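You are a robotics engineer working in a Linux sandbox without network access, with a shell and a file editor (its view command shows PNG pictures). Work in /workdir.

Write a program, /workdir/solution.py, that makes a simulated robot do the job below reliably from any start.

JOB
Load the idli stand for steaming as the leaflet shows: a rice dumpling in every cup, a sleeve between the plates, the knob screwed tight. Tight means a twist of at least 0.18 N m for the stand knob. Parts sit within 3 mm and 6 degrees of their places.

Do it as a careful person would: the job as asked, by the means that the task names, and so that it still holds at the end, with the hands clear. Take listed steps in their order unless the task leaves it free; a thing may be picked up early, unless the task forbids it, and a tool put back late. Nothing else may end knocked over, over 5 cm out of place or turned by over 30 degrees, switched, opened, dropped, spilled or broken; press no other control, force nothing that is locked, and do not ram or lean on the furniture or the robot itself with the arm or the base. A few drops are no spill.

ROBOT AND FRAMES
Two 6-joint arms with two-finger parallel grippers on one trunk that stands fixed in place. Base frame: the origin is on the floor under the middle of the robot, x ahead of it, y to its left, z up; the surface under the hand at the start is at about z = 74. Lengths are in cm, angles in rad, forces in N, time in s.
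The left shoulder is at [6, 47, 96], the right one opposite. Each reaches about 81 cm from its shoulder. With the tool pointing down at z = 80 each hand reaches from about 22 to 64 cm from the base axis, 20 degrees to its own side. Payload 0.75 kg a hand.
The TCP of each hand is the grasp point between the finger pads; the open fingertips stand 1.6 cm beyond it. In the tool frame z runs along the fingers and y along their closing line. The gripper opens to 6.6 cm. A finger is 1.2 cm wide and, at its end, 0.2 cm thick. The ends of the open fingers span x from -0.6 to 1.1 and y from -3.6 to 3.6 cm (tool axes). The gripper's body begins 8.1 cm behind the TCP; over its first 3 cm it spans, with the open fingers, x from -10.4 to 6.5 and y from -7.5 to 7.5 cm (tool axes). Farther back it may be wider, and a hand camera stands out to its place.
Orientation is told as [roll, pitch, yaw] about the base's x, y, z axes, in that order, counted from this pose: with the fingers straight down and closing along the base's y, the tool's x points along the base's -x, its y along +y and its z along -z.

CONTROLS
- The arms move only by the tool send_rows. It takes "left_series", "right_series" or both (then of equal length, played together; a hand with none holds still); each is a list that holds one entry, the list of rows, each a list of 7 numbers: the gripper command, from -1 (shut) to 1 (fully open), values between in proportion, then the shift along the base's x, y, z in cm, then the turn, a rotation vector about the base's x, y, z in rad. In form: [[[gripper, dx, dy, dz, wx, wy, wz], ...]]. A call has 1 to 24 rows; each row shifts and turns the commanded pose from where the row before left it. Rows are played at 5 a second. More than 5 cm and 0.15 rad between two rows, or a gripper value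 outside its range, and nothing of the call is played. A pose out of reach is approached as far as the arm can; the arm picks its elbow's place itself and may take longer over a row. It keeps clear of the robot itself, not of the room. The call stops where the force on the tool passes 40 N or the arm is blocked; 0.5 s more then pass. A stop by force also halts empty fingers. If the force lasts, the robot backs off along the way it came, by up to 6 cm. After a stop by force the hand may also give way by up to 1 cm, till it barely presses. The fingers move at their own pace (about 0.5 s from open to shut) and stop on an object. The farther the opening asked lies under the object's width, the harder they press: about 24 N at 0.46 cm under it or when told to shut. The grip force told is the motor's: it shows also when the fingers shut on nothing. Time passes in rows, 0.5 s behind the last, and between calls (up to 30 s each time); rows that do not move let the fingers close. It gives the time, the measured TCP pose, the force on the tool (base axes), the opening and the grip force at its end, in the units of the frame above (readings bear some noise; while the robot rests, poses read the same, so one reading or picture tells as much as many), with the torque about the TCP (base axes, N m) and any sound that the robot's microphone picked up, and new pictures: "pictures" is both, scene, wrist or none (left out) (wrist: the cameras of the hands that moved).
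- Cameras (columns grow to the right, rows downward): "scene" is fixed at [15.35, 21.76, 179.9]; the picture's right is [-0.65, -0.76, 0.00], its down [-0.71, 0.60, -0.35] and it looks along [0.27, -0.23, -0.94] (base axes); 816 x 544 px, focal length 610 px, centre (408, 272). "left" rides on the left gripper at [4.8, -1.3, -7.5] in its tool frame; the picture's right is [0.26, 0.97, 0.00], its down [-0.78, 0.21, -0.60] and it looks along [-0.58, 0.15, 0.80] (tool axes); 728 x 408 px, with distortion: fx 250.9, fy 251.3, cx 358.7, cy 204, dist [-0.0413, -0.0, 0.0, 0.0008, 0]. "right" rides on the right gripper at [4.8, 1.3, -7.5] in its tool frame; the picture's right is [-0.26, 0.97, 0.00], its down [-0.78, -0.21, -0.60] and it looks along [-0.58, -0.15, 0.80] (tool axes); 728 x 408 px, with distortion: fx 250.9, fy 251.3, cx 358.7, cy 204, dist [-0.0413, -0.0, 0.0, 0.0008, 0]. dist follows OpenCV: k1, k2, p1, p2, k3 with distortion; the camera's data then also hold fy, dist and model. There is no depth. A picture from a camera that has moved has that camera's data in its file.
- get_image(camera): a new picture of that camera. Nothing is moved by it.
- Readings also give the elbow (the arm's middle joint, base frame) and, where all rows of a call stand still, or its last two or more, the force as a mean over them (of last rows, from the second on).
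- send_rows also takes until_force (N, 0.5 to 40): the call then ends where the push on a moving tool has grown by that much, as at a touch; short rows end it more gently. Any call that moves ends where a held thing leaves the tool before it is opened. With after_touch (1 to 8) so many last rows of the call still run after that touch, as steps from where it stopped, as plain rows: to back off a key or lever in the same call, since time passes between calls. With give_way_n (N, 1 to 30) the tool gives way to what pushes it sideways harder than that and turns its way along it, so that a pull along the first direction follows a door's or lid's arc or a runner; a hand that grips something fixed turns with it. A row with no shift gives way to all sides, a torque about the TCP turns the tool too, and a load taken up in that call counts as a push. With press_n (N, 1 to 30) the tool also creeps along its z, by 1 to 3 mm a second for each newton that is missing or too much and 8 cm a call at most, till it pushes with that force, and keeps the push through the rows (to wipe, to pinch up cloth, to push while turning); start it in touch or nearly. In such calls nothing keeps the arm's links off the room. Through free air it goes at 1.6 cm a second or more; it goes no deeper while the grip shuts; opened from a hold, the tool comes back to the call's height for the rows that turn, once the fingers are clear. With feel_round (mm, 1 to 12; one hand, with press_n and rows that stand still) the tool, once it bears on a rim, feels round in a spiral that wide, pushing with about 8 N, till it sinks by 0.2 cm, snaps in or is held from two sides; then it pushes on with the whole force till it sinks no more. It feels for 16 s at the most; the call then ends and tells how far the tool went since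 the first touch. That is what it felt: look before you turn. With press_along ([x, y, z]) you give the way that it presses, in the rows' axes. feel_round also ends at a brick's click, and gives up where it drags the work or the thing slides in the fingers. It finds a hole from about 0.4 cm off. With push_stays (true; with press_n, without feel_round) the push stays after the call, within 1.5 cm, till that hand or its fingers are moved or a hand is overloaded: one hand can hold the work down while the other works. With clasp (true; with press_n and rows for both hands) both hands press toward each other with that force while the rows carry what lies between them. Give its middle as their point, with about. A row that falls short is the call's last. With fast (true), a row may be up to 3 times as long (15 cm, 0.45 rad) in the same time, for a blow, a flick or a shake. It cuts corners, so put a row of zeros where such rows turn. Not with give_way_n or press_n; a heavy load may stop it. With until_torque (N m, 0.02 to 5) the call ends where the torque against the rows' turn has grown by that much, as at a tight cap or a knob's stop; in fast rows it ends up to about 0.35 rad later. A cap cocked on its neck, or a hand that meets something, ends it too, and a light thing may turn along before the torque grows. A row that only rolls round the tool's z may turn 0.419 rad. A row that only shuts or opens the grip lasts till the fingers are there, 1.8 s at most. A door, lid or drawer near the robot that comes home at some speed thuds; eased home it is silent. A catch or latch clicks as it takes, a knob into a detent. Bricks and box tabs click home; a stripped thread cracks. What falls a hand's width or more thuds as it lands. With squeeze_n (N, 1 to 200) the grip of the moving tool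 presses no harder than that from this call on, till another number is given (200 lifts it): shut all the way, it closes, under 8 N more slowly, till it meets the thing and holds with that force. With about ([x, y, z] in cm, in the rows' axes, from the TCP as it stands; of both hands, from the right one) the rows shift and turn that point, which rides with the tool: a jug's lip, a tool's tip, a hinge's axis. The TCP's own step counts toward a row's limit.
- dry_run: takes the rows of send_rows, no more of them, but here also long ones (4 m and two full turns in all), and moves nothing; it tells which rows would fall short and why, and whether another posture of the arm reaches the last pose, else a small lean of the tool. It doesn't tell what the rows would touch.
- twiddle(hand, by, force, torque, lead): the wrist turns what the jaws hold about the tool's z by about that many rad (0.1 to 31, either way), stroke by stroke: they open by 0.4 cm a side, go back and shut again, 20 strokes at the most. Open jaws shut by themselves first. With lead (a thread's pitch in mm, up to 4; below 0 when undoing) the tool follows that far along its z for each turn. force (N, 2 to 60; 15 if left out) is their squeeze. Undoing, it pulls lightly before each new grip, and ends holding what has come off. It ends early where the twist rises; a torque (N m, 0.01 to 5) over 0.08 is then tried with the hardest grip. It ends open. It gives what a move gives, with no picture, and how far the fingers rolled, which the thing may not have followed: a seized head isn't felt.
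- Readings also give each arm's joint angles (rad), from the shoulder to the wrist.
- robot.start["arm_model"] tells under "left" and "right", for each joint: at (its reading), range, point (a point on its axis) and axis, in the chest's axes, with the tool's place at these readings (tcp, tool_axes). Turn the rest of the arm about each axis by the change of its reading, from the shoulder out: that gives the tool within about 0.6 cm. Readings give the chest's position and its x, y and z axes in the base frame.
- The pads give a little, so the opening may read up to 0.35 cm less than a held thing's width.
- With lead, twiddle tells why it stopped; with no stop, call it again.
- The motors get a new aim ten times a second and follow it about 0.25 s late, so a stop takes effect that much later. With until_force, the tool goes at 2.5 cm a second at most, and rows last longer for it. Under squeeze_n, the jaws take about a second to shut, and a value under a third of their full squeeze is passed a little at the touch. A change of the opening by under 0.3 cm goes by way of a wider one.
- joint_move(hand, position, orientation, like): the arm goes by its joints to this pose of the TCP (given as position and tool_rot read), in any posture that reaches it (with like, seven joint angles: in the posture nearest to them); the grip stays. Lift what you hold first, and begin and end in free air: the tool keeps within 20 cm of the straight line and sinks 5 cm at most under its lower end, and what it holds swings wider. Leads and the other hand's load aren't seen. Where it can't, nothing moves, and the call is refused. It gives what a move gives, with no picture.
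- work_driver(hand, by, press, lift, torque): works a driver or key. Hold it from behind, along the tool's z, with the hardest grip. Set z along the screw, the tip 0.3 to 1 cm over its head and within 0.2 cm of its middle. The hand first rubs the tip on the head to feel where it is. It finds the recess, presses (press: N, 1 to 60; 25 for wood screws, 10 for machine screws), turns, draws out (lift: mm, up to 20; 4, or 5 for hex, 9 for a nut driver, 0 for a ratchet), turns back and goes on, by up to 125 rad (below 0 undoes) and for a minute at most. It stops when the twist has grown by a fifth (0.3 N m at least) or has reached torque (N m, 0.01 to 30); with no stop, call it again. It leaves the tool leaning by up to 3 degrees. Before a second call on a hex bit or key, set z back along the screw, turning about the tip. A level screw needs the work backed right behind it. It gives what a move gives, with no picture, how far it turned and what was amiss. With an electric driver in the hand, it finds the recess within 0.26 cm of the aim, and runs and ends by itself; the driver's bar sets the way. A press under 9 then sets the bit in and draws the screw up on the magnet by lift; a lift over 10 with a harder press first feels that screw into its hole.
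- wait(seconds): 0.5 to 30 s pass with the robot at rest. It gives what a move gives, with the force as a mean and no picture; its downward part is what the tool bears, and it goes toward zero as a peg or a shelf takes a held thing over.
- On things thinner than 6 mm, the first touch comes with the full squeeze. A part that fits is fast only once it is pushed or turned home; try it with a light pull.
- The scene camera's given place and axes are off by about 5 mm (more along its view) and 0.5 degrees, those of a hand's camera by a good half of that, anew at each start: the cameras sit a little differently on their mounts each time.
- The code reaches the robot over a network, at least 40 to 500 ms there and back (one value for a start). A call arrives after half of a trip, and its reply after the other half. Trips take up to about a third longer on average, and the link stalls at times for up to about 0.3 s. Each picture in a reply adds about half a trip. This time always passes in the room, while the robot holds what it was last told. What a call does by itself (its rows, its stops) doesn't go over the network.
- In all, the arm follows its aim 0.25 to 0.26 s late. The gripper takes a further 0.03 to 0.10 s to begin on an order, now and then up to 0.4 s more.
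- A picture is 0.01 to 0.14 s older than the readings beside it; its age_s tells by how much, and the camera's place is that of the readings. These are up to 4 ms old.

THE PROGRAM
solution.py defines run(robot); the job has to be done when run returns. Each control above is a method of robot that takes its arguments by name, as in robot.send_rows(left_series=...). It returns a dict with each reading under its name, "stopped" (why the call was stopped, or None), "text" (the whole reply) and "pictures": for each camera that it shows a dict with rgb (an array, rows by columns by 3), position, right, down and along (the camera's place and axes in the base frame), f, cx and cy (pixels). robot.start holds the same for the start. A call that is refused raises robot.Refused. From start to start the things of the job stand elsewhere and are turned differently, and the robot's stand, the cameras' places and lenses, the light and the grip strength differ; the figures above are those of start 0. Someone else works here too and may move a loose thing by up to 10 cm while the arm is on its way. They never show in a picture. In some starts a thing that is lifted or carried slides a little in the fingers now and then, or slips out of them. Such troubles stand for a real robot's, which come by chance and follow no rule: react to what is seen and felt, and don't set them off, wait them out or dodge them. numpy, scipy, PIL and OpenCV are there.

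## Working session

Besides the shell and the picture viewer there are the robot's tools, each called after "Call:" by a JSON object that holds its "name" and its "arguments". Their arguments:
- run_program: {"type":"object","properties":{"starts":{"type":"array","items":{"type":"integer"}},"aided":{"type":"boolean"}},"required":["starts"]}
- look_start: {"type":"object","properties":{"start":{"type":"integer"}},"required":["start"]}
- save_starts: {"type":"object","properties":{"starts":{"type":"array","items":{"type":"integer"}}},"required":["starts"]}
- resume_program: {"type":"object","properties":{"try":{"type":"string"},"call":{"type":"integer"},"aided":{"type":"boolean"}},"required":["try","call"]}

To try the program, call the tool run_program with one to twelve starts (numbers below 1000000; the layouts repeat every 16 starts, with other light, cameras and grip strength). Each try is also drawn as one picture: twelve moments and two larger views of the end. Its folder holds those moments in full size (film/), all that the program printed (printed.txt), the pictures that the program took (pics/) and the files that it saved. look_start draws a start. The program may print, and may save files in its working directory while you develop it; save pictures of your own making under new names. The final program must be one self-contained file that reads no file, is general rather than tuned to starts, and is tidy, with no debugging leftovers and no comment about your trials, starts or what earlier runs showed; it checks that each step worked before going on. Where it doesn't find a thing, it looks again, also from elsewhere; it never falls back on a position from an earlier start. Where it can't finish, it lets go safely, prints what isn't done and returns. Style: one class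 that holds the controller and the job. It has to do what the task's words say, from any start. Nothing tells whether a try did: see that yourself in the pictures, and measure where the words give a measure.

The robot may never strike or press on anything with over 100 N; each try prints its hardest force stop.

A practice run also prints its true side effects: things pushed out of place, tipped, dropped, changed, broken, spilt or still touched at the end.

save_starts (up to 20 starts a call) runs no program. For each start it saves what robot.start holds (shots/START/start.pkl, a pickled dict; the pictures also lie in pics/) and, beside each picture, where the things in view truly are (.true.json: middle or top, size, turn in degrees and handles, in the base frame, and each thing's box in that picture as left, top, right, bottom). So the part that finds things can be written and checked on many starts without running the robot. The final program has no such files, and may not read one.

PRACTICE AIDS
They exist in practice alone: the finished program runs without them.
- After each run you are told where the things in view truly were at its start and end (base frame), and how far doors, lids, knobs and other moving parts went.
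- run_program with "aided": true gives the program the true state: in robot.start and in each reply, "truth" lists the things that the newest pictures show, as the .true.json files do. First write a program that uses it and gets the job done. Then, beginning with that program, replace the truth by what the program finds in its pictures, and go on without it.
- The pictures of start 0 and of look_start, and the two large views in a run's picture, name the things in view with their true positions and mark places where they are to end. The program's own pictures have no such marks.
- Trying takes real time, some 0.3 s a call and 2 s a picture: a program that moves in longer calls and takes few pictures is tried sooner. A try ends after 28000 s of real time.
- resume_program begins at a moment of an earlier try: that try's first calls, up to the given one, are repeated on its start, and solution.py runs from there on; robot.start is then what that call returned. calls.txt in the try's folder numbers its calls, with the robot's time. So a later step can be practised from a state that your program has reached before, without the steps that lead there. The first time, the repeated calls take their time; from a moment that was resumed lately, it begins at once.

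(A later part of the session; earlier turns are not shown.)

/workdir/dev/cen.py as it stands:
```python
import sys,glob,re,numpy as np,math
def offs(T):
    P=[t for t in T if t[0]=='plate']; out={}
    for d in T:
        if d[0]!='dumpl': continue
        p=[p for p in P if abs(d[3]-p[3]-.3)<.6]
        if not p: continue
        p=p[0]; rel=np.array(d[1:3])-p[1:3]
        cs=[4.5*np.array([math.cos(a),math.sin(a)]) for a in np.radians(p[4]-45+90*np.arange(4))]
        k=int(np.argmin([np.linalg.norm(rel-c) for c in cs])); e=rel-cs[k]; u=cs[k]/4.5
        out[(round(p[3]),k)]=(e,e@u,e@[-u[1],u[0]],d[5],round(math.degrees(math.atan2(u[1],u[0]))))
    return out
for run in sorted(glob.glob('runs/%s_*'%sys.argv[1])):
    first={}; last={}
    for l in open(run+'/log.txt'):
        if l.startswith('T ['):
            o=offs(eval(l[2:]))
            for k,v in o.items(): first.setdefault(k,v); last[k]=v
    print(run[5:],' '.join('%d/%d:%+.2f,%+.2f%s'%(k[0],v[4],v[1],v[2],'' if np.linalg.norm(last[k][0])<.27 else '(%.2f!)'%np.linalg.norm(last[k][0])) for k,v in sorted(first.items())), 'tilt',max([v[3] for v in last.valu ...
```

```bash
cd /workdir; python3 dev/cen.py 038; python3 dev/cen5.py 038; for r in runs/038_*; do echo $r $(grep -c centre_dumpling $r/log.txt) $(grep -i "torque\|twist" $r/log.txt | tail -1 | cut -c1-150); done
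```

```text
038_start100 77/107:+0.24,+0.12 77/-163:-0.01,-0.01 82/62:-0.07,-0.02 82/152:-0.07,-0.02 82/-118:+0.06,+0.16 82/-28:+0.20,-0.11 87/17:+0.02,+0.08 87/107:+0.12,+0.05 87/-163:+0.12,+0.05 87/-73:-0.01,-0.01 tilt 0
038_start101 77/15:-0.28,-0.10 77/107:+0.15,-0.17 82/63:+0.24,-0.05 82/153:+0.02,-0.06 82/-117:+0.06,+0.08 82/-27:+0.11,-0.23 87/18:-0.01,-0.09 87/108:+0.02,+0.00 87/-162:-0.04,-0.19 87/-72:+0.06,-0.22 tilt 0
038_start102 77/16:-0.04,-0.03 77/106:+0.23,-0.21 77/-163:-0.04,-0.11 82/62:+0.02,+0.02 82/152:-0.02,-0.11 82/-118:+0.11,-0.15 82/-28:-0.16,-0.07 87/17:-0.04,-0.11 87/107:-0.01,-0.01 87/-163:-0.01,-0.01 87/-73:+0.09,-0.04 tilt 0
038_start103 77/22:-0.10,-0.05 77/-158:-0.10,-0.05 77/-68:-0.06,+0.04 82/67:-0.02,-0.05 82/157:-0.11,-0.09 82/-113:-0.02,-0.05 82/-23:+0.11,-0.11 87/22:+0.25,+0.02 87/112:-0.06,+0.04 87/-158:+0.03,+0.00 87/-68:-0.15,+0.08 tilt 0
038_start104 77/15:-0.13,+0.07 77/105:+0.03,-0.08 77/-166:-0.11,-0.17 82/59:+0.11,+0.09 82/149:+0.10,-0.27 82/-121:+0.16,+0.00 82/-31:-0.18,-0.20 87/15:+0.06,+0.02 87/105:-0.01,+0.14 87/-165:+0.01,-0.17 87/-75:+0.16,-0.01 tilt 0
038_start105 77/15:-0.40,-0.17 77/105:-0.13,+0.07 82/61:+0.11,-0.07 82/151:+0.07,-0.21 82/-119:-0.11,-0.08 82/-29:-0.12,+0.14 87/16:+0.12,+0.13 87/106:+0.06,-0.06 87/-164:-0.13,-0.00 87/-74:+0.09,+0.04 tilt 0
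038_start94 77/17:+0.09,-0.04 77/-162:-0.13,-0.16 77/-72:+0.02,+0.00 82/63:+0.06,+0.08 82/153:+0.02,-0.06 82/-117:+0.06,+0.08 82/-27:+0.11,-0.01 87/18:+0.02,+0.00 87/108:-0.01,-0.09 87/-162:+0.12,-0.03 87/-72:-0.01,-0.09 tilt 0
038_start95 77/-167:+0.03,+0.08 77/-76:+0.06,+0.10 82/57:+0.05,-0.03 82/147:-0.12,-0.14 82/-123:+0.08,+0.11 82/-33:+0.08,+0.11 87/12:+0.07,-0.15 87/102:+0.09,-0.06 87/-168:-0.01,-0.03 87/-80:+0.04,-0.19 tilt 0
038_start96 77/-163:-0.10,+0.02 77/-73:-0.01,-0.01 82/62:-0.03,+0.11 82/152:+0.02,+0.02 82/-118:-0.02,-0.11 82/-28:-0.07,-0.02 87/17:+0.15,+0.15 87/107:-0.01,-0.01 87/-163:+0.06,-0.14 87/-73:+0.15,+0.15 tilt 0
038_start97 77/16:-0.10,+0.09 77/106:-0.13,-0.00 77/-164:-0.04,-0.03 77/-74:-0.23,+0.02 82/61:+0.11,-0.07 82/151:+0.25,-0.11 82/-119:-0.06,-0.17 82/-29:-0.11,-0.08 87/16:+0.03,-0.16 87/105:+0.16,-0.01 87/-164:+0.06,-0.06 87/-75:-0.13,+0.07 tilt 0
038_start98 77/106:+0.03,-0.16 77/-164:+0.03,-0.16 77/-74:-0.10,+0.09 82/61:+0.11,-0.07 82/151:+0.11,-0.07 82/-119:+0.07,+0.02 82/-29:-0.02,-0.03 87/16:+0.24,+0.20 87/106:+0.06,-0.06 87/-164:-0.04,-0.03 87/-74:+0.09,+0.04 tilt 0
038_start99 77/106:+0.05,+0.26 77/-164:-0.04,-0.03 82/61:+0.07,+0.02 82/151:-0.07,+0.05 82/-119:-0.02,-0.03 82/-29:-0.11,-0.08 87/17:+0.02,+0.08 87/107:-0.01,-0.01 87/-163:+0.02,+0.08 87/-73:+0.09,-0.04 tilt 0
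322 err mean [-0.00462733 -0.0052795 ] sd [0.04612316 0.0473924 ]
0 0.1 176 true mean 0.08 max 0.18 0
0.1 0.15 72 true mean 0.13 max 0.19 0
0.15 0.17 14 true mean 0.14 max 0.18 0
0.17 0.2 21 true mean 0.19 max 0.30 2
0.2 0.25 29 true mean 0.22 max 0.27 2
0.25 1 10 true mean 0.30 max 0.44 6
slope 0.94810051708676
27 after centre: rms 0.16580890383991023 mean [-0.0062963   0.02666667] slope 0.006696910779866061
[0.   0.03 0.03 0.04 0.04 0.05 0.05 0.06 0.06 0.07 0.07 0.11 0.11 0.13
 0.16 0.16 0.17 0.18 0.19 0.19 0.21 0.22 0.22 0.26 0.26 0.29 0.34]
runs/038_start100 2
runs/038_start101 13
runs/038_start102 1
runs/038_start103 8
runs/038_start104 15
runs/038_start105 4
runs/038_start94 2
runs/038_start95 7
runs/038_start96 8
runs/038_start97 16
runs/038_start98 4
runs/038_start99 1
```

View /workdir/runs/038_start97/film.png

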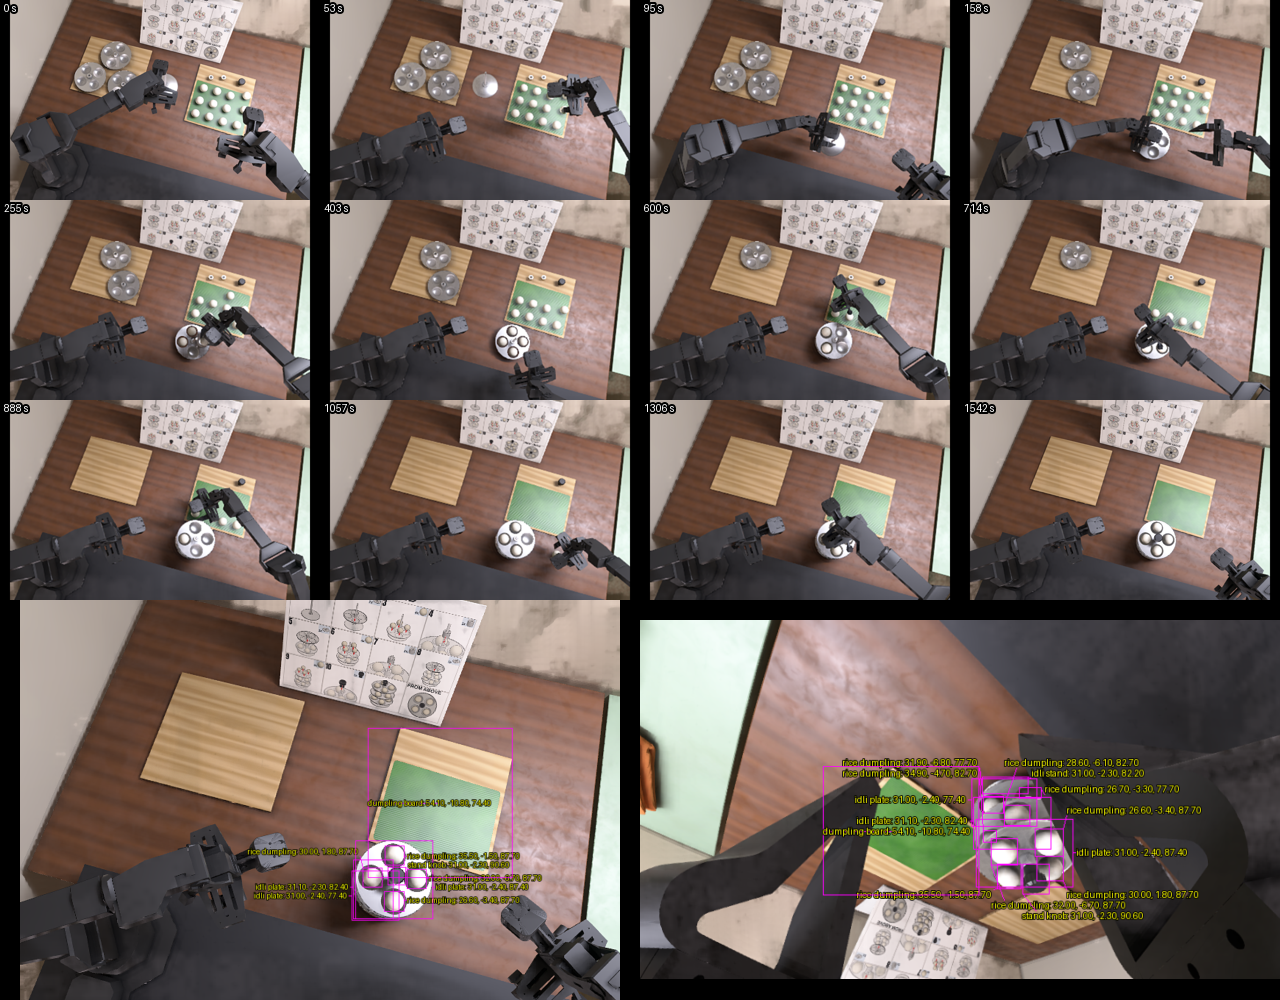

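```bash
cd /workdir; for s in 97 101 104; do echo == $s; grep -n "centre_dumpling\|gauged" runs/038_start$s/log.txt | cut -c1-260 | sed 's/, 0, True//g'; done
```

```text
== 97
75:   gauged #159 [([0.02, -0.16], None), ([-0.04, 0.08], [-0.13, 0.06]), ([0.25, -0.25], None), ([0.02, 0.19], [-0.04, 0.23])]
77:== #159 t=300 centre_dumpling
93:   gauged #173 [([0.0, -0.14], None), ([-0.11, 0.16], [-0.13, 0.06]), ([0.06, 0.01], None), ([-0.0, 0.19], [-0.04, 0.23])]
95:== #173 t=325 centre_dumpling
109:   gauged #194 [([0.03, -0.15], None), ([-0.02, -0.05], [-0.03, -0.14]), ([0.06, 0.01], None), ([-0.0, 0.21], [-0.04, 0.23])]
111:== #194 t=369 centre_dumpling
125:   gauged #213 [([0.02, -0.16], None), ([-0.02, -0.05], [-0.03, -0.14]), ([0.06, 0.01], None), ([-0.03, -0.05], [-0.14, -0.07])]
228:   gauged #376 [([0.2, 0.07], [0.12, 0.06]), ([-0.16, 0.12], [-0.16, 0.22]), ([-0.06, -0.02], [-0.14, -0.02]), ([-0.05, 0.01], [-0.12, 0.14])]
230:== #376 t=707 centre_dumpling
247:   gauged #395 [([-0.1, -0.05], [-0.18, -0.04]), ([-0.15, 0.1], [-0.16, 0.12]), ([0.03, 0.0], [-0.04, 0.08]), ([-0.07, 0.02], [-0.12, 0.04])]
367:   gauged #577 [([-0.02, 0.22], [-0.04, 0.15]), ([0.14, -0.04], [0.05, -0.06]), ([-0.03, 0.06], [0.05, -0.04]), ([-0.01, 0.09], [0.04, 0.15])]
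369:== #577 t=1099 centre_dumpling
371:   DMOVE #585 1 [0.01 0.16] -> [-0.19 -0.08] ['work', 'attempt', 'centre_dumpling']
372:   DMOVE #587 1 [-0.19 -0.08] -> [-0.04  0.09] ['work', 'attempt', 'centre_dumpling']
388:   gauged #599 [([0.02, 0.2], [0.04, 0.17]), ([0.14, -0.03], [0.07, -0.14]), ([-0.02, 0.05], [0.03, 0.04]), ([-0.02, 0.09], [-0.04, 0.13])]
390:== #599 t=1143 centre_dumpling
393:   DMOVE #606 1 [-0.08  0.31] -> [0.16 0.03] ['work', 'attempt', 'centre_dumpling']
394:   DMOVE #607 1 [0.16 0.03] -> [-0.06 -0.01] ['work', 'attempt', 'centre_dumpling']
395:   DMOVE #610 1 [-0.06 -0.01] -> [0.09 0.16] ['centre_dumpling', 'release', 'grip']
411:   gauged #620 [([-0.01, 0.19], [0.04, 0.17]), ([0.14, -0.03], [0.07, -0.04]), ([-0.02, 0.06], [0.03, 0.04]), ([-0.01, 0.08], [-0.04, 0.13])]
413:== #620 t=1187 centre_dumpling
415:   DMOVE #628 1 [0.09 0.16] -> [-0.13  0.12] ['work', 'attempt', 'centre_dumpling']
416:   DMOVE #629 1 [-0.13  0.12] -> [-0.19 -0.08] ['work', 'attempt', 'centre_dumpling']
417:   DMOVE #630 1 [-0.19 -0.08] -> [-0.04  0.09] ['work', 'attempt', 'centre_dumpling']
418:   DMOVE #631 1 [-0.04  0.09] -> [-0.09 -0.1 ] ['work', 'attempt', 'centre_dumpling']
434:   gauged #642 [([-0.03, -0.12], [-0.06, -0.13]), ([0.14, -0.03], [0.07, -0.04]), ([-0.04, 0.06], [0.03, 0.04]), ([-0.02, 0.09], [-0.04, 0.13])]
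591:   gauged #859 [([-0.04, -0.18], [0.01, -0.18]), ([0.02, 0.02], [-0.02, 0.01]), ([0.0, 0.1], [-0.01, 0.08]), ([0.15, -0.07], [0.12, -0.11])]
== 101
93:   gauged #186 [([-0.2, -0.11], [-0.23, -0.04]), ([0.11, 0.19], [0.14, 0.17]), ([-0.07, 0.06], None), ([0.03, -0.06], None)]
95:== #186 t=331 centre_dumpling
97:   SHIFT #193 ('idli plate', 77) (31.0, -2.3, 62.0) -> (31.0, -2.2, 60.0) ['centre_dumpling', 'grip_in_cup', 'close_on']
98:   SHIFT #199 ('idli plate', 78) (30.9, -2.2, 61.0) -> (30.9, -2.2, 59.0) ['work', 'attempt', 'centre_dumpling']
111:   gauged #208 [([0.12, 0.18], [0.19, 0.13]), ([0.03, 0.22], [0.03, 0.21]), ([0.04, -0.05], None), ([-0.07, 0.09], None)]
113:== #208 t=375 centre_dumpling
127:   gauged #228 [([0.12, 0.2], [0.06, 0.25]), ([0.04, 0.22], [-0.05, 0.24]), ([0.03, -0.05], None), ([-0.06, 0.08], None)]
129:== #228 t=408 centre_dumpling
143:   gauged #247 [([-0.02, -0.04], [-0.04, -0.05]), ([0.03, 0.23], [0.05, 0.24]), ([0.04, -0.06], None), ([-0.05, 0.08], None)]
145:== #247 t=440 centre_dumpling
148:   SHIFT #258 ('idli plate', 78) (30.9, -2.2, 59.0) -> (30.9, -2.2, 61.0) ['work', 'attempt', 'centre_dumpling']
161:   gauged #268 [([-0.11, -0.16], [-0.1, -0.12]), ([-0.01, -0.05], [0.12, -0.0]), ([-0.08, 0.08], None), ([0.04, -0.05], None)]
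163:== #268 t=483 centre_dumpling
177:   gauged #290 [([-0.1, -0.07], [-0.1, -0.02]), ([-0.01, -0.05], [0.02, -0.0]), ([-0.07, 0.05], None), ([0.04, -0.06], None)]
271:   gauged #447 [([0.15, 0.16], [0.16, 0.19]), ([-0.05, -0.22], [-0.01, -0.26]), ([0.06, 0.08], [0.01, 0.06]), ([0.02, -0.06], [0.04, -0.09])]
273:== #447 t=796 centre_dumpling
287:   gauged #466 [([0.11, 0.12], [0.06, 0.09]), ([-0.03, -0.23], [-0.01, -0.26]), ([0.05, 0.08], [0.01, 0.06]), ([0.02, -0.05], [0.04, -0.09])]
289:== #466 t=829 centre_dumpling
303:   gauged #484 [([0.11, 0.12], [0.06, 0.09]), ([0.08, -0.1], [0.09, -0.06]), ([0.04, 0.07], [0.01, 0.06]), ([0.02, -0.05], [0.04, -0.09])]
385:   gauged #613 [([0.0, -0.07], [0.02, -0.09]), ([0.01, -0.01], [-0.01, 0.02]), ([-0.15, -0.15], [-0.19, -0.12]), ([-0.02, 0.19], [-0.02, 0.19])]
387:== #613 t=1080 centre_dumpling
389:   DMOVE #621 3 [-0.22 -0.06] -> [-0.03 -0.12] ['work', 'attempt', 'centre_dumpling']
402:   gauged #629 [([0.0, -0.07], [0.02, 0.01]), ([0.0, -0.01], [-0.01, 0.02]), ([0.07, -0.02], [0.01, -0.02]), ([-0.03, 0.19], [-0.02, 0.19])]
404:== #629 t=1108 centre_dumpling
419:   gauged #645 [([0.0, -0.06], [0.02, 0.01]), ([0.0, -0.01], [-0.01, 0.02]), ([0.07, -0.02], [0.01, -0.02]), ([0.04, 0.02], [0.08, 0.09])]
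574:   gauged #862 [([0.01, -0.04], [0.02, -0.0]), ([0.06, -0.01], [-0.02, 0.0]), ([0.06, 0.02], [0.0, 0.02]), ([-0.02, -0.07], [-0.1, -0.12])]
== 104
70:   gauged #166 [([0.14, -0.01], [0.06, 0.05]), ([-0.19, -0.0], [-0.15, 0.04]), ([0.22, 0.02], None), ([-0.17, -0.14], None)]
72:== #166 t=290 centre_dumpling
86:   gauged #187 [([0.14, -0.01], [0.06, -0.05]), ([0.0, 0.05], [-0.05, -0.06]), ([0.23, 0.02], None), ([-0.21, -0.12], None)]
88:== #187 t=332 centre_dumpling
102:   gauged #207 [([0.15, -0.01], [0.06, -0.05]), ([0.03, 0.07], [-0.05, -0.06]), ([0.11, 0.13], None), ([-0.19, -0.13], None)]
104:== #207 t=365 centre_dumpling
118:   gauged #226 [([0.15, -0.01], [0.09, -0.07]), ([-0.0, 0.07], [0.03, 0.01]), ([0.12, 0.13], None), ([-0.04, -0.02], None)]
216:   gauged #395 [([-0.0, 0.19], [-0.02, 0.14]), ([0.0, 0.33], [0.06, 0.28]), ([-0.22, -0.04], [-0.26, -0.08]), ([-0.1, -0.07], [-0.08, -0.14])]
218:== #395 t=680 centre_dumpling
232:   gauged #416 [([0.02, 0.19], [-0.02, 0.14]), ([-0.0, 0.32], [0.06, 0.28]), ([-0.22, -0.04], [-0.16, -0.08]), ([-0.08, -0.07], [-0.08, -0.14])]
234:== #416 t=715 centre_dumpling
248:   gauged #437 [([0.03, 0.02], [-0.02, 0.04]), ([0.01, 0.32], [0.06, 0.28]), ([-0.22, -0.04], [-0.26, 0.02]), ([-0.09, -0.07], [-0.08, -0.04])]
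250:== #437 t=752 centre_dumpling
252:   SHIFT #444 ('idli plate', 82) (31.5, -1.9, 104.0) -> (31.5, -1.9, 106.0) ['work', 'attempt', 'centre_dumpling']
253:   SHIFT #445 ('idli plate', 82) (31.5, -1.9, 106.0) -> (31.5, -1.9, 108.0) ['work', 'attempt', 'centre_dumpling']
266:   gauged #454 [([0.03, 0.02], [0.06, -0.01]), ([-0.22, -0.06], [-0.21, -0.06]), ([0.07, 0.21], [0.11, 0.16]), ([-0.09, -0.07], [-0.06, -0.09])]
268:== #454 t=780 centre_dumpling
270:   SHIFT #468 ('idli plate', 82) (31.5, -1.9, 108.0) -> (31.5, -1.9, 106.0) ['work', 'attempt', 'centre_dumpling']
286:   gauged #479 [([0.03, 0.02], [0.02, -0.04]), ([-0.05, -0.04], [-0.04, -0.02]), ([0.08, 0.21], [0.14, 0.12]), ([-0.09, -0.07], [-0.12, -0.06])]
288:== #479 t=832 centre_dumpling
305:   gauged #503 [([0.02, 0.03], [0.02, -0.04]), ([-0.0, -0.04], [-0.04, -0.02]), ([-0.03, -0.02], [-0.06, -0.08]), ([-0.06, -0.08], [-0.02, -0.16])]
392:   gauged #651 [([-0.15, 0.0], [-0.14, -0.05]), ([0.09, 0.04], [0.05, 0.04]), ([-0.11, 0.21], [-0.05, 0.16]), ([-0.05, -0.13], [0.04, -0.15])]
394:== #651 t=1134 centre_dumpling
396:   DMOVE #659 2 [-0.01  0.17] -> [ 0.13 -0.07] ['work', 'attempt', 'centre_dumpling']
397:   DMOVE #660 2 [ 0.13 -0.07] -> [-0.09 -0.12] ['work', 'attempt', 'centre_dumpling']
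398:   DMOVE #661 2 [-0.09 -0.12] -> [0.16 0.02] ['work', 'attempt', 'centre_dumpling']
414:   gauged #673 [([-0.14, -0.0], [-0.14, -0.05]), ([0.09, 0.04], [0.05, 0.04]), ([0.05, 0.03], [0.15, -0.04]), ([-0.03, -0.14], [0.04, -0.15])]
589:   gauged #897 [([-0.13, -0.02], [-0.17, -0.06]), ([0.06, 0.01], [0.06, 0.03]), ([-0.05, -0.13], [-0.03, -0.14]), ([0.1, 0.03], [0.04, 0.07])]
```

```bash
cd /workdir; grep -n "def grip_in_cup" -A22 src/e_job.py; grep -n "def close_on" -A42 src/*.py | cut -d- -f3-; grep -n "def release" -A18 src/*.py | cut -d- -f3-; grep -n "    def move" -A48 src/d_ctl.py | cut -d- -f2-
```

```text
567:    def grip_in_cup(self, dumpling):
568-        """Grips a dumpling above the rim of its cup; gives it as seen, and the attitude."""
569-        arm = self.right
570-        self.unstack([dumpling])
571-        raised = make_thing(DUMPLING, dumpling.place + 0.5 * UP)
572-        R = self.best_attitude(arm, raised, (12, 20, 28), range(-120, 121, 10))[1]
573-        self.stack.append(dumpling)
574-        self.grip(arm, DUMPLING.width + 1.1)
575-        self.travel(arm, grasp_point(dumpling, R) - HOVER * R[:, 2], R)
576-        view = self.look(arm)
577-        found = locate(view, DUMPLING, dumpling.place, 0.8, 0.4, lenient=True, askew=not dumpling.sound)
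578-        if found is None:
579-            rise = self.find_stand(view)
580-            found = make_thing(DUMPLING, dumpling.place + rise * UP)
581-        self.close_on(arm, found, R, higher=0.4)
582-        return found, R
583-
584-    def centre_dumpling(self):
585-        """Slides a dumpling that lies off the middle of its cup to the middle."""
586-        arm, dumpling = self.right, self.off_centre()[0]
587-        shift = self.cup_at(dumpling.place) - dumpling.place
588-        self.touch_ups += 1
589-        found, R = self.grip_in_cup(dumpling)
src/e_job.py:128:    def close_on(self, arm, thing, R, higher=0.0):
        """Brings the open fingers around a thing from nearby, and shuts them."""
        p = grasp_point(thing, R) + higher * UP
        self.move(arm, p - 2.5 * R[:, 2], R)
        self.move(arm, p, R, speed=5.0, within=0.15, relax=True)
        self.grip(arm, 0, squeeze_n=thing.part.squeeze)
        arm.gripped = max(arm.width, thing.part.width - 0.3)
        if abs(arm.width - thing.part.width + 0.1) > 0.4:
            raise RuntimeError(f"the {thing.part.name} was not gripped well")

    def take(self, arm, thing, R):
        """Picks up a loose thing with this attitude."""
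        part = thing.part
        self.park(self.other(arm))
        self.grip(arm, jaws_for(part))
        self.travel(arm, grasp_point(thing, R) - HOVER * R[:, 2], R)
        pose = {} if upright(thing.axes) else dict(lean=0.1, axes=thing.axes)
        found = locate(self.look(arm), part, thing.place, 1.6, 0.9, askew=part is DUMPLING and not thing.sound, **pose)
        if found is None or pose and found.quality < 0.62:
            self.misses.append(thing)
            self.lost.append(thing)
            self.forget(thing)
            raise RuntimeError(f"the {part.name} is not where it was")
        vars(thing).update(vars(make_thing(part, found.place, found.axes)))
        self.close_on(arm, thing, R)
        self.forget(thing)
        hold(arm, thing)
        arm.held.offset[1] = 0
        if part is STAND and apart(thing.place, arm.shoulder) > 50:
            self.carry(arm, vec(min(thing.place[0], 44), thing.place[1], thing.place[2] + 1.2), R, learn=False)
        self.carry(arm, np.r_[in_hand(arm).place[:2], thing.place[2] + 3], R, speed=6.0, within=0.8)

    def inspect(self, arm):
        """Measures how the held part sits in the fingers, in which it may have swung; gives the picture."""
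        view, held = self.look(arm), in_hand(arm)
        pivot = held.place + held.part.grasp * held.axes[:, 2]
        lean, swings = (0.06, (0, 5, -5, 10, -10, 15, -15)) if held.part is PLATE else (0.04, (0, 10, -10))
        for swing in (rot(deg(angle) * arm.R[:, 1]) for angle in swings):
            found = locate(view, held.part, pivot + swing @ (held.place - pivot), 0.6, 0.8, lean, swing @ held.axes,
                           lenient=held.part is KNOB)
            if found and found.quality > 0.66:
                hold(arm, found)
                break
src/e_job.py:177:    def release(self, arm, spare=1.6):
        """Opens the fingers and draws them back along their length."""
        arm.held, arm.load = None, 0.0
        self.grip(arm, min(arm.width + spare, OPEN))
        self.move(arm, arm.p - HOVER * arm.R[:, 2], arm.R, speed=6.0)

    def lower(self, arm, place, R, first=1.0):
        """Lets the held thing down over a place, in small steps from the height first on, till it rests.
        A dumpling is held too softly to be felt, and goes by its height."""
        self.carry(arm, place + first * UP, R, speed=4.0, within=0.3)
        for height in np.arange(first - 0.4, -0.3 if arm.held.part is DUMPLING else -2.1, -0.4):
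            self.carry(arm, place + height * UP, R, speed=4.0, learn=False)
            if in_hand(arm).place[2] - place[2] - height > 0.35 + 0.04 * arm.load:
                break
        self.press(arm, 0)

    def set_aside(self, arm):
        """Puts the held thing on a free patch of the table, as upright as the hand can hold it there."""
        part = arm.held.part
84:    def move(self, arm, p, R, speed=8.0, within=None, tries=4, **options):
        """Goes straight to a pose nearby and, with within, corrects till it is that near."""
        goal = joints_for(arm, p, R)
        if goal is None:
            raise RuntimeError("a pose is out of reach")
        for _ in range(tries):
            self.follow(arm, segment(arm, arm.q, goal) or segment(arm, arm.q, goal, jointwise=True), speed, **options)
            if within is None or norm(arm.p - p) < within:
                break

    def posts(self, but=None):
        return np.array(FURNITURE + [post for t in self.loose + self.stack if t is not but for post in posts_of(t)])

    def gaps(self, arm, path):
        """For each set of joint readings, how far the arm stays from the parts and the other arm."""
        posts, others = self.posts(), arm_balls(self.other(arm), self.other(arm).q)
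        return np.array([min(gap_to_posts(b, posts), gap_to_balls(b, others) - 1.5)
                         for b in (arm_balls(arm, q) for q in path)])

    def route(self, arm, p, R):
        """The lowest clear way to a pose: straight, or up, across and down. None if there is none."""
        goal = joints_for(arm, p, R)
        if goal is None or self.gaps(arm, [goal])[0] < -0.2:
            return None
        ends, wanted = [(arm.p, arm.R), (p, R)], self.gaps(arm, [arm.q, goal])
        swerves = [np.zeros(3)] + [d * heading(k * TAU / 8) for d in (5, 10) for k in range(8)]
        detours = itertools.product(swerves, np.arange(max(arm.p[2], p[2]), 112, 2.5))
        best, least = None, -0.5
        for detour in [None, *detours]:
            corners = [arm.q, goal]
            if detour:
                corners[1:1] = [self.above(arm, at + detour[0], axes, detour[1]) for at, axes in ends]
            if any(q is None for q in corners):
                continue
            path = []
            for start, end in zip(corners, corners[1:]):
                straight = segment(arm, start, end) if arm.held or np.abs(end - start).max() < 0.6 else None
                path += straight or segment(arm, start, end, jointwise=True)
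            places = np.array([forward(arm, q + arm.error[:6])[0] for q in path])
            needed = np.min([gap - 0.2 + 0.25 * np.linalg.norm(places - end[0], axis=1)
                             for gap, end in zip(wanted, ends)], axis=0).clip(max=2.0)
            spare = (self.gaps(arm, path) - needed).min()
            if spare >= 0:
                return path
            if spare > least:
                best, least = path, spare
        return best

    def above(self, arm, p, R, height):
```

```bash
cd /workdir; grep -n "touch_ups\|turnings" src/*.py; sed -n 1,127p src/e_job.py
```

```text
src/d_ctl.py:16:        self.touch_ups = 0  # how often a part on the stand was set right
src/d_ctl.py:17:        self.turnings = 0  # how often a dumpling was handled to stand it on its foot
src/e_job.py:236:        return [t for t in things if t.part is DUMPLING and not t.sound and self.turnings < 16]
src/e_job.py:249:            self.turnings += 1
src/e_job.py:304:        limit = 0.18 if self.touch_ups < 10 and not self.on_stand(KNOB) else 0.26 if self.touch_ups < 16 else 1.0
src/e_job.py:588:        self.touch_ups += 1
src/e_job.py:598:        self.turnings += 1
src/e_job.py:608:        self.touch_ups += 1
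src/e_job.py:690:        if abs(self.stagger_error()) > deg(2.5 if self.touch_ups < 10 else 5):

    # ------------------------------------------------------------ keeping track of the parts

    @property
    def stand(self):
        return next((t for t in self.loose if t.part is STAND), None)

    def missing(self, part):
        known = self.loose + self.stack + [arm.held for arm in self.arms if arm.held]
        return part.count - sum(t.part is part for t in known)

    def forget(self, thing):
        self.loose = without(self.loose, [thing])

    def placed(self):
        """Whether the stand is where it is loaded."""
        return bool(self.stack) or self.stand is not None and apart(self.stand.place, SITE) < 2.5

    def on_plate(self, thing):
        """Whether a loose thing lies on the stand's upper plate."""
        return (bool(self.stack) and apart(thing.place, self.stand.place) < PLATE_RADIUS
                and thing.place[2] > self.on_stand(PLATE)[-1].place[2] + 0.8)

    def note(self, finds):
        """Adds those of the finds that can be parts whose places are not known."""
        for f in finds:
            near = self.loose + self.stack
            if self.on_plate(f):
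                hub = make_thing(SLEEVE, self.stand.place)
                near = self.upper_load() + [t for t in self.loose if self.on_plate(t)] + [hub]
            taken = any(apart(middle_of(f), middle_of(t)) < np.sort([f.part.radius, t.part.radius]) @ [0.3, 1]
                        for t in near)
            doubted = sum(t.part is f.part and apart(middle_of(f), middle_of(t)) < 1.5 for t in self.misses) > 1
            if self.missing(f.part) and not taken and not doubted:
                self.loose.append(make_thing(f.part, (*f.place[:2], TABLE) if f.part is STAND else f.place, f.axes))

    def note_large(self, view, parts=(STAND, PLATE, DUMPLING)):
        """Notes the parts on the table that one picture is enough to tell."""
        view = self.off_stand(view)
        for part in parts:
            if self.missing(part):
                self.note(survey(view, part, TABLE if part is STAND else BOARD))

    def off_stand(self, view):
        return hide(view, [hull for t in self.stack for hull in hulls_of(t)])

    def take_stock(self):
        """Looks over the table with both arms out of the way."""
        for arm in self.arms:
            self.park(arm)
        view = self.overview()
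        if self.stack:
            self.trace_stand(view)
        free, before = self.off_stand(view), self.loose
        self.loose = [t for t in before if t.part in (SLEEVE, KNOB) or t.part is STAND and self.placed()
                      or visible(free, trace(free, t.part.rough, t.place, t.axes)[1]).mean() < 0.7]
        self.note_large(view)
        for t in self.loose:
            t.sound = not self.ready or any(old.sound and apart(old.place, t.place) < 0.8 for old in before)
        self.lost += [t for t in before if all(apart(t.place, other.place) > 2 for other in self.loose)]

    def search(self, spot, fallen=False):
        """Looks at a patch of the table from three sides, and notes the parts whose places are not known."""
        arm = self.left if spot[1] > 8 else self.right
        self.park(self.other(arm))
        self.grip(arm, OPEN)
        on_stand = fallen and self.stack and apart(spot, self.stand.place) < PLATE_RADIUS + 4
        deck = self.on_stand(PLATE)[-1].place[2] + DECK if on_stand else BOARD
        aim = vec(spot[0], spot[1], deck) + 3 * heading(bearing(arm.shoulder - spot))
        steep, flat = self.views(arm, aim, 8, 17, (0, 50, -50)), self.views(arm, aim, 35, 13, (25, -25, 0))
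        order = (flat, steep) if apart(spot, arm.shoulder) > 58 else (steep, flat)
        views = list(itertools.islice(itertools.chain(*order), 3))
        for view in views:
            self.note_large(view, (STAND, PLATE))
        for part in (KNOB, SLEEVE, DUMPLING):
            if self.missing(part) and on_stand:
                self.note([f for f in survey_views(views, part, [deck], fallen) if self.on_plate(f)])
            if self.missing(part):
                self.note(survey_views([self.off_stand(view) for view in views], part, [TABLE, BOARD], fallen))

    def haunts(self, part):
        """Where to look for a part, and whether for a fallen one: first where the scene camera
        suggests that small parts stand, then all over the table, outward from where it was last."""
        for arm in self.arms:
            self.park(arm)
        view = hide(self.overview(), [hull for t in self.loose + self.stack for hull in hulls_of(t)])
        hints = distinct([f for each in (KNOB, SLEEVE) if self.missing(each) for f in candidates(view, each, BOARD)])
        grid = [vec(x, y, BOARD) for x in np.arange(27, 68, 13.0) for y in np.arange(-44, 58, 12.5)]
        grid = [spot for spot in grid if min(apart(spot, arm.shoulder) for arm in self.arms) < 72]
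        grid.sort(key=lambda spot: apart(spot, self.last_places.get(part.name, SITE + [20, 0, 0])))
        return [(f.place, False) for f in hints[:3] if part is KNOB or part is SLEEVE] + [(spot, True) for spot in grid]

    def seek(self, part):
        """The loose parts of a kind, or those of them on the stand. If none is known, it is searched for."""
        spots = None
        while not (found := [t for t in self.loose if t.part is part]):
            spots = self.haunts(part) if spots is None else spots
            if not spots:
                self.misses.clear()
                raise RuntimeError(f"no {part.name} is to be seen")
            self.search(*spots.pop(0))
        return [t for t in found if self.on_plate(t)] or found

    # ------------------------------------------------------------ taking and leaving

    def ease(self, arm, thing, R):
        """How well the hand sees and gets at a thing with this attitude; below 0 where it doesn't."""
        p = grasp_point(thing, R)
        path = [joints_for(arm, p + shift, R) for shift in (0, -2 * R[:, 2], -HOVER * R[:, 2], 3 * UP)]
        if any(q is None for q in path):
            return -9.0
        posts = self.posts(but=thing)
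        posts = posts[posts[:, 3] + posts[:, 4] > middle_of(thing)[2]]
        gap = min(gap_to_posts(arm_balls(arm, q, jaws_for(thing.part)), posts) for q in path)
        sight_line = np.linspace([*camera_pose(arm, path[2], arm.error)[0], 0], [*middle_of(thing), 0.4], 20)
        if any(t is thing for t in self.loose) and gap_to_posts(sight_line[:-2], posts) < 0:
            return -1.0
        posture = (min(min(q[4] for q in path), 0.7) + min(path[0][2] - ELBOW_BEND, 0.8)
                   + 5 * min(arm.limits[1][1] - path[0][1], 0.1))
        return gap - 0.2 if gap < 0.2 else min(gap, 1.3) + posture - 0.1 * abs(path[0][3]) - 0.1 * abs(path[0][5])

    def best_attitude(self, arm, thing, tilts, turns=range(-90, 91, 15)):
        """The easiest attitude for a thing, with its ease."""
        options = [attitude(bearing(thing.place - arm.shoulder) + deg(turn), deg(tilt))
                   for tilt in tilts for turn in turns]
        return max(((self.ease(arm, thing, R), R) for R in options), key=lambda option: option[0])
```

```bash
cd /workdir; sed -n 438,566p src/e_job.py; sed -n 617,763p src/e_job.py
```

```text
    def hover(self, arm, R, back=0.0):
        """Brings the held part above the rod, or so much short of it."""
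        place = self.rod_top() + 2.5 * UP - back * heading(bearing(R[:, 2]))
        self.travel(arm, place - R @ arm.held.offset, R)

    def aim_plate(self, arm, R):
        """Holds a plate level and rightly turned over the rod; gives the rod's top and the attitude."""
        self.hover(arm, R)
        self.inspect(arm)
        yaw = bearing(in_hand(arm).axes[:, 0])
        R = rz(yaw + wrap(self.wanted_yaw(self.on_stand(PLATE)) - yaw, TAU / 4)) @ arm.held.turn.T
        self.carry(arm, self.rod_top() + 1.8 * UP, R, speed=5.0, within=0.2, relax=True)
        return np.r_[(in_hand(arm).place + self.watch_plate(arm))[:2], self.rod_top()[2]], R

    def aim_sleeve(self, arm, R):
        """Holds a sleeve upright over the rod; gives the rod's top and the attitude."""
        self.hover(arm, R, back=3 + self.rod_top()[2] - self.seat()[2])
        before = self.stand.place
        rise = self.find_stand(self.inspect(arm))
        if apart(before, self.stand.place) < 0.6:
            self.shift_stand(before)
        R = rz(bearing((R @ arm.held.turn)[:, 0])) @ arm.held.turn.T
        self.carry(arm, self.rod_top() + 1.6 * UP, R, speed=5.0, within=0.2, relax=True)
        rod = locate_rod(self.inspect(arm), self.stand.place, self.seat()[2] - TABLE)
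        if rod is None or apart(rod.place, self.stand.place) > 0.6:
            raise RuntimeError("the rod is not where it was")
        return rod.place + rise * UP, R

    def push_down(self, arm, R, top, depths):
        """Slides the held part down the rod to these depths below its top; False where it sticks."""
        self.carry(arm, top + 0.6 * UP, R, speed=2.0, within=0.1)
        for depth in depths:
            self.carry(arm, top - depth * UP, R, speed=1.5 if depth < 2 else 4.0, learn=False)
            if in_hand(arm).place[2] > top[2] - depth + (0.6 if depth < 1.2 else 0.9):
                return False
        return True

    def nudges(self, R):
        """The small shifts with which a part is tried on the rod, one after the other."""
        along = bearing(R[:, 2] - R[:, 0])
        return [0 * UP] + [0.16 * heading(along + deg(angle)) for angle in (0, 180, 90, -90)] + [0 * UP]

    def slide_on(self, arm, R, aim):
        """Puts the held part on the rod and down on the stack."""
        for nudge in self.nudges(R):
            top, R = aim(arm, R)
            way = self.rod_top()[2] - self.seat()[2] + 0.1
            if self.push_down(arm, R, top + nudge, [1.0, *np.linspace(1.8, way, int(way / 3) + 2)]):
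                return self.release(arm)
            self.carry(arm, top + 2.5 * UP, R, speed=4.0, learn=False)
        raise RuntimeError(f"the {arm.held.part.name} does not go on the rod")

    def grip_knob(self, arm):
        """Winds the open hand back and grips the knob on the wrist's axis, lest turning it rock the stand.
        Two pictures half a turn apart cancel the camera's own error."""
        knob, places = self.on_stand(KNOB)[0], []
        for angle in (TAU / 2 - STROKE, -STROKE):
            self.roll(arm, angle)
            found = locate(self.look(arm), KNOB, knob.place, 0.8, 0.5, lenient=True)
            places += [found.place] if found else []
        self.shift_stand(np.mean(places, axis=0) if len(places) == 2 else arm.p)
        R = attitude(bearing(-arm.R[:, 0]), 0)
        self.move(arm, grasp_point(knob, R), R, speed=2.0, within=0.07, relax=True)
        self.grip(arm, 0, squeeze_n=KNOB.squeeze)
        arm.gripped = KNOB.width
        if abs(arm.width - KNOB.width) > 0.4:
            raise RuntimeError("the knob was not gripped well")

    # ------------------------------------------------------------ the steps of the job

    def prepare(self):
        for arm in self.arms:
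            self.jump(arm, joints_for(arm, *self.rest_pose(arm)))
        self.calibrate()
        self.take_stock()
        self.ready = True

    def bring_stand(self):
        """Carries the stand by its rod to where both arms reach it."""
        arm, stand = self.left, self.seek(STAND)[0]
        self.take(arm, stand, self.best_attitude(arm, stand, [48], (-30, -40, -20, 30))[1])
        for place in (vec(SITE[0] + 1, stand.place[1], TABLE), SITE):
            R = attitude(bearing(place - arm.shoulder) - deg(30), deg(48))
            self.travel(arm, place + 3 * UP - R @ arm.held.offset, R)
            self.carry(arm, place + 3 * UP, R, within=0.6)
        self.lower(arm, SITE, R, first=2.5)
        self.loose.append(make_thing(STAND, SITE))
        self.release(arm, 3.0)
        self.review()

    def add_plate(self):
        """Holds a plate by two flats of its eight-sided hub, so that its turn in the hand stays."""
        arm, count = self.left, len(self.on_stand(PLATE))
        plate = min(self.seek(PLATE), key=lambda t: apart(t.place, arm.shoulder))
        wanted, handy = self.wanted_yaw(self.on_stand(PLATE)), bearing(self.stand.place - arm.shoulder) - deg(40)
        last = handy + wrap(wanted + TAU / 16 - handy, TAU / 8)
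        first = last + bearing(plate.axes[:, 0]) - wanted - bearing(plate.place - arm.shoulder)
        turn = math.degrees(wrap(first + deg(40), TAU / 4)) - 40
        options = [self.best_attitude(arm, plate, [40], [turn + quarter]) for quarter in (0, 90, -90)]
        self.take(arm, plate, next((R for ease, R in options if ease > 1), options[0][1]))
        self.slide_on(arm, attitude(last, deg(40)), self.aim_plate)
        self.review()
        if len(self.on_stand(PLATE)) == count:
            raise RuntimeError("the plate is not seen on the stand")

    def add_dumpling(self):
        arm, seat = self.right, make_thing(DUMPLING, self.empty_cups()[0] + DROP * UP)
        leaving = {tilt: self.best_attitude(arm, seat, [tilt], range(-120, 121, 10)) for tilt in (12, 20, 28, 36)}
        for dumpling in sorted(self.seek(DUMPLING), key=lambda t: -t.place[0]):
            taking = {tilt: self.best_attitude(arm, dumpling, [tilt]) for tilt in leaving}
            tilt = max(leaving, key=lambda t: min(taking[t][0], leaving[t][0]) - 0.005 * t)
            if min(taking[tilt][0], leaving[tilt][0]) > 0:
                break
        else:
            return self.put_right(self.seek(DUMPLING))
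        if self.unsound([dumpling]):
            return self.stand_up(dumpling)
        sound = dumpling.sound
        self.take(arm, dumpling, taking[tilt][1])
        R = leaving[tilt][1]
        self.travel(arm, seat.place + 3 * UP - R @ arm.held.offset, R)
        rise = self.find_stand(self.inspect(arm))
        cup = self.cup_at(seat.place)
        self.carry(arm, cup + (rise + DROP) * UP, R, speed=5.0, within=0.1, relax=True)
        self.release(arm, 0.9)
        self.stack.append(make_thing(DUMPLING, cup, sound=sound))
        if not self.empty_cups() or not dumpling_in(self.look(arm), cup + rise * UP):
            self.review()


    def add_sleeve(self):
        arm, self.settled = self.right, len(self.on_stand(PLATE))
        R = self.fetch(SLEEVE, (42, 45, 48, 51, 54))
        R = attitude(bearing(self.stand.place - arm.shoulder) + deg(28), math.acos(-R[2, 2]))
        self.slide_on(arm, R, self.aim_sleeve)
        self.review(make_thing(SLEEVE, self.seat()))

    def add_knob(self):
        """Sets the knob on the rod from above and gives it a first turn."""
        arm, self.settled = self.right, PLATE.count
        self.fetch(KNOB, [0])
        R = attitude(bearing(self.stand.place - arm.shoulder) + deg(75), 0)
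        for nudge in self.nudges(R):
            self.hover(arm, R)
            self.carry(arm, self.rod_top() + 1.2 * UP, R, speed=5.0, within=0.2, relax=True)
            top = self.find_stand(self.inspect(arm)) * UP + self.rod_top() + nudge
            if self.push_down(arm, R, top, [1.0]) and in_hand(arm).place[2] < top[2] - 0.35:
                arm.held = None
                self.stack.append(make_thing(KNOB, self.rod_top() - 0.65 * UP))
                self.roll(arm, STROKE)
                self.press(arm, 0)
                return self.release(arm, 1.0)
            self.carry(arm, top + 2.5 * UP, R, speed=4.0, learn=False)
        raise RuntimeError("the knob does not go on the rod")

    def tighten(self):
        """Screws the knob down and tight, bearing down on it so that the stand does not turn along."""
        arm, knob = self.right, self.on_stand(KNOB)[0]
        R = attitude(bearing(self.stand.place - arm.shoulder), 0)
        self.grip(arm, KNOB.width + 1.6)
        self.travel(arm, grasp_point(knob, R) + HOVER * UP, R)
        self.find_stand(self.look(arm))
        self.move(arm, grasp_point(knob, R), R, speed=5.0, within=0.15, relax=True)
        self.grip_knob(arm)
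        torques, turned = [0.0], 0.0
        while torques[-1] < TIGHT:
            if turned > 55 or sum(torque > SNUG for torque in torques) > 40:
                raise RuntimeError("the knob does not get tight")
            step, force = (0.15, 22) if max(torques[-2:]) > SNUG else (0.45, 10)
            if arm.q[5] + step > STROKE + 0.15:
                self.press(arm, 0)
                self.grip(arm, KNOB.width + 1.6)
                self.grip_knob(arm)
            self.press(arm, force)
            torques.append(self.roll(arm, arm.command[5] + step))
            turned += step
            knob.place[2] = max(knob.place[2] - PITCH * step / TAU, self.seat()[2])
        self.press(arm, 0)
        self.release(arm, 1.2)
        self.review()
        self.tight = self.on_stand(KNOB)[0].place[2] < self.seat()[2] + 0.35
        if not self.tight:
            raise RuntimeError("the knob has not come down on the plate")

    # ------------------------------------------------------------ the job

    def next_step(self):
        """The leaflet's next step, judged by what is on the stand; None when all is done."""
        if not self.ready:
            return self.prepare
        if not self.placed():
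            return self.bring_stand
        if self.awaits_plate():
            return self.add_plate
        if self.unsound(self.upper_load()):
            return self.lift_out
        if self.empty_cups():
            return self.add_dumpling
        if self.off_centre():
            return self.centre_dumpling
        if self.on_stand(KNOB):
            return None if self.tight else self.tighten
        if abs(self.stagger_error()) > deg(2.5 if self.touch_ups < 10 else 5):
            return self.turn_plate
        return self.add_sleeve if len(self.on_stand(PLATE)) < PLATE.count else self.add_knob

    def free(self, arm):
        """Brings a hand that met with trouble into free air, and puts down what it holds."""
        self.call("wait", seconds=0.5)
        arm.snags += 1
        if arm.held and (arm.width < 0.78 * arm.gripped or arm.snags > 3):
            self.lost.append(in_hand(arm))
            arm.held = None
        arm.load *= bool(arm.held)
        if arm.held:
            at = in_hand(arm).place
            on_rod = self.stand and apart(at, self.stand.place) < 1.5
            way = max(TABLE + ROD_TOP + 1.5 - at[2] if on_rod else 0, 1.5) * UP
        else:
            self.grip(arm, max(arm.opening, min(arm.gripped + 1.5, OPEN)))
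            way = -HOVER * arm.R[:, 2] * (self.gaps(arm, [arm.q])[0] < 3 or arm.p[2] < 85)
        if arm.adrift:
            count = int(norm(way)) + 1
            self.send(arm, [np.r_[way / count, 0, 0, 0]] * count)
            self.jump(arm, arm.q)
        elif norm(way):
            ends = [p for p in (arm.p + way, arm.p + 2 * UP) if joints_for(arm, p, arm.R) is not None]
            if ends:
                self.move(arm, ends[0], arm.R, speed=5.0, learn=False)
        if arm.held:
            self.set_aside(arm)

    def recover(self):
        """After trouble: frees the hands, and looks anew at the table and the stand."""
        for arm in self.arms:
            self.free(arm)
        self.take_stock()
        if self.placed():
            self.review()
        while self.lost:
            thing = self.lost.pop()
            self.last_places[thing.part.name] = thing.place
            if self.missing(thing.part):
                self.search(thing.place, fallen=True)

    def attempt(self, step, *arguments):
        """Does a step; False if it met with trouble."""
        try:
            step(*arguments)
        except (RuntimeError, self.robot.Refused) as trouble:
            print(f"Trouble: {trouble}.")
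            return False
        return True

    def work(self):
        """Does step after step, till all is done or nothing more has come on the stand for long."""
        step, most, idle, since = self.next_step(), 0, 0, self.clock
        while step and idle < 24 and self.clock - since < PATIENCE:
            step, idle = self.next_step() if self.attempt(step) else self.recover, idle + 1
            if len(self.stack) > most:
                most, idle, since = len(self.stack), 0, self.clock
        for arm in self.arms:
            if any(self.attempt(self.free, arm) for _ in range(3)):
                self.attempt(self.park, arm)
        self.report()

    def report(self):
        counts = {part.name: part.count - len(self.on_stand(part)) for part in (PLATE, DUMPLING, SLEEVE, KNOB)}
        undone = [f"{name}s still to be put on: {count}" for name, count in counts.items() if count]
        if self.stack and self.off_centre():
            undone.append("a dumpling lies off the middle of its cup")
        if not all(t.sound for t in self.on_stand(DUMPLING)):
            undone.append("a dumpling may lie tilted")
        if not self.tight:
            undone.append("the knob is not screwed tight")
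        print(f"Not done: {'; '.join(undone)}." if undone else "Done: the stand is loaded and its knob is tight.")
```

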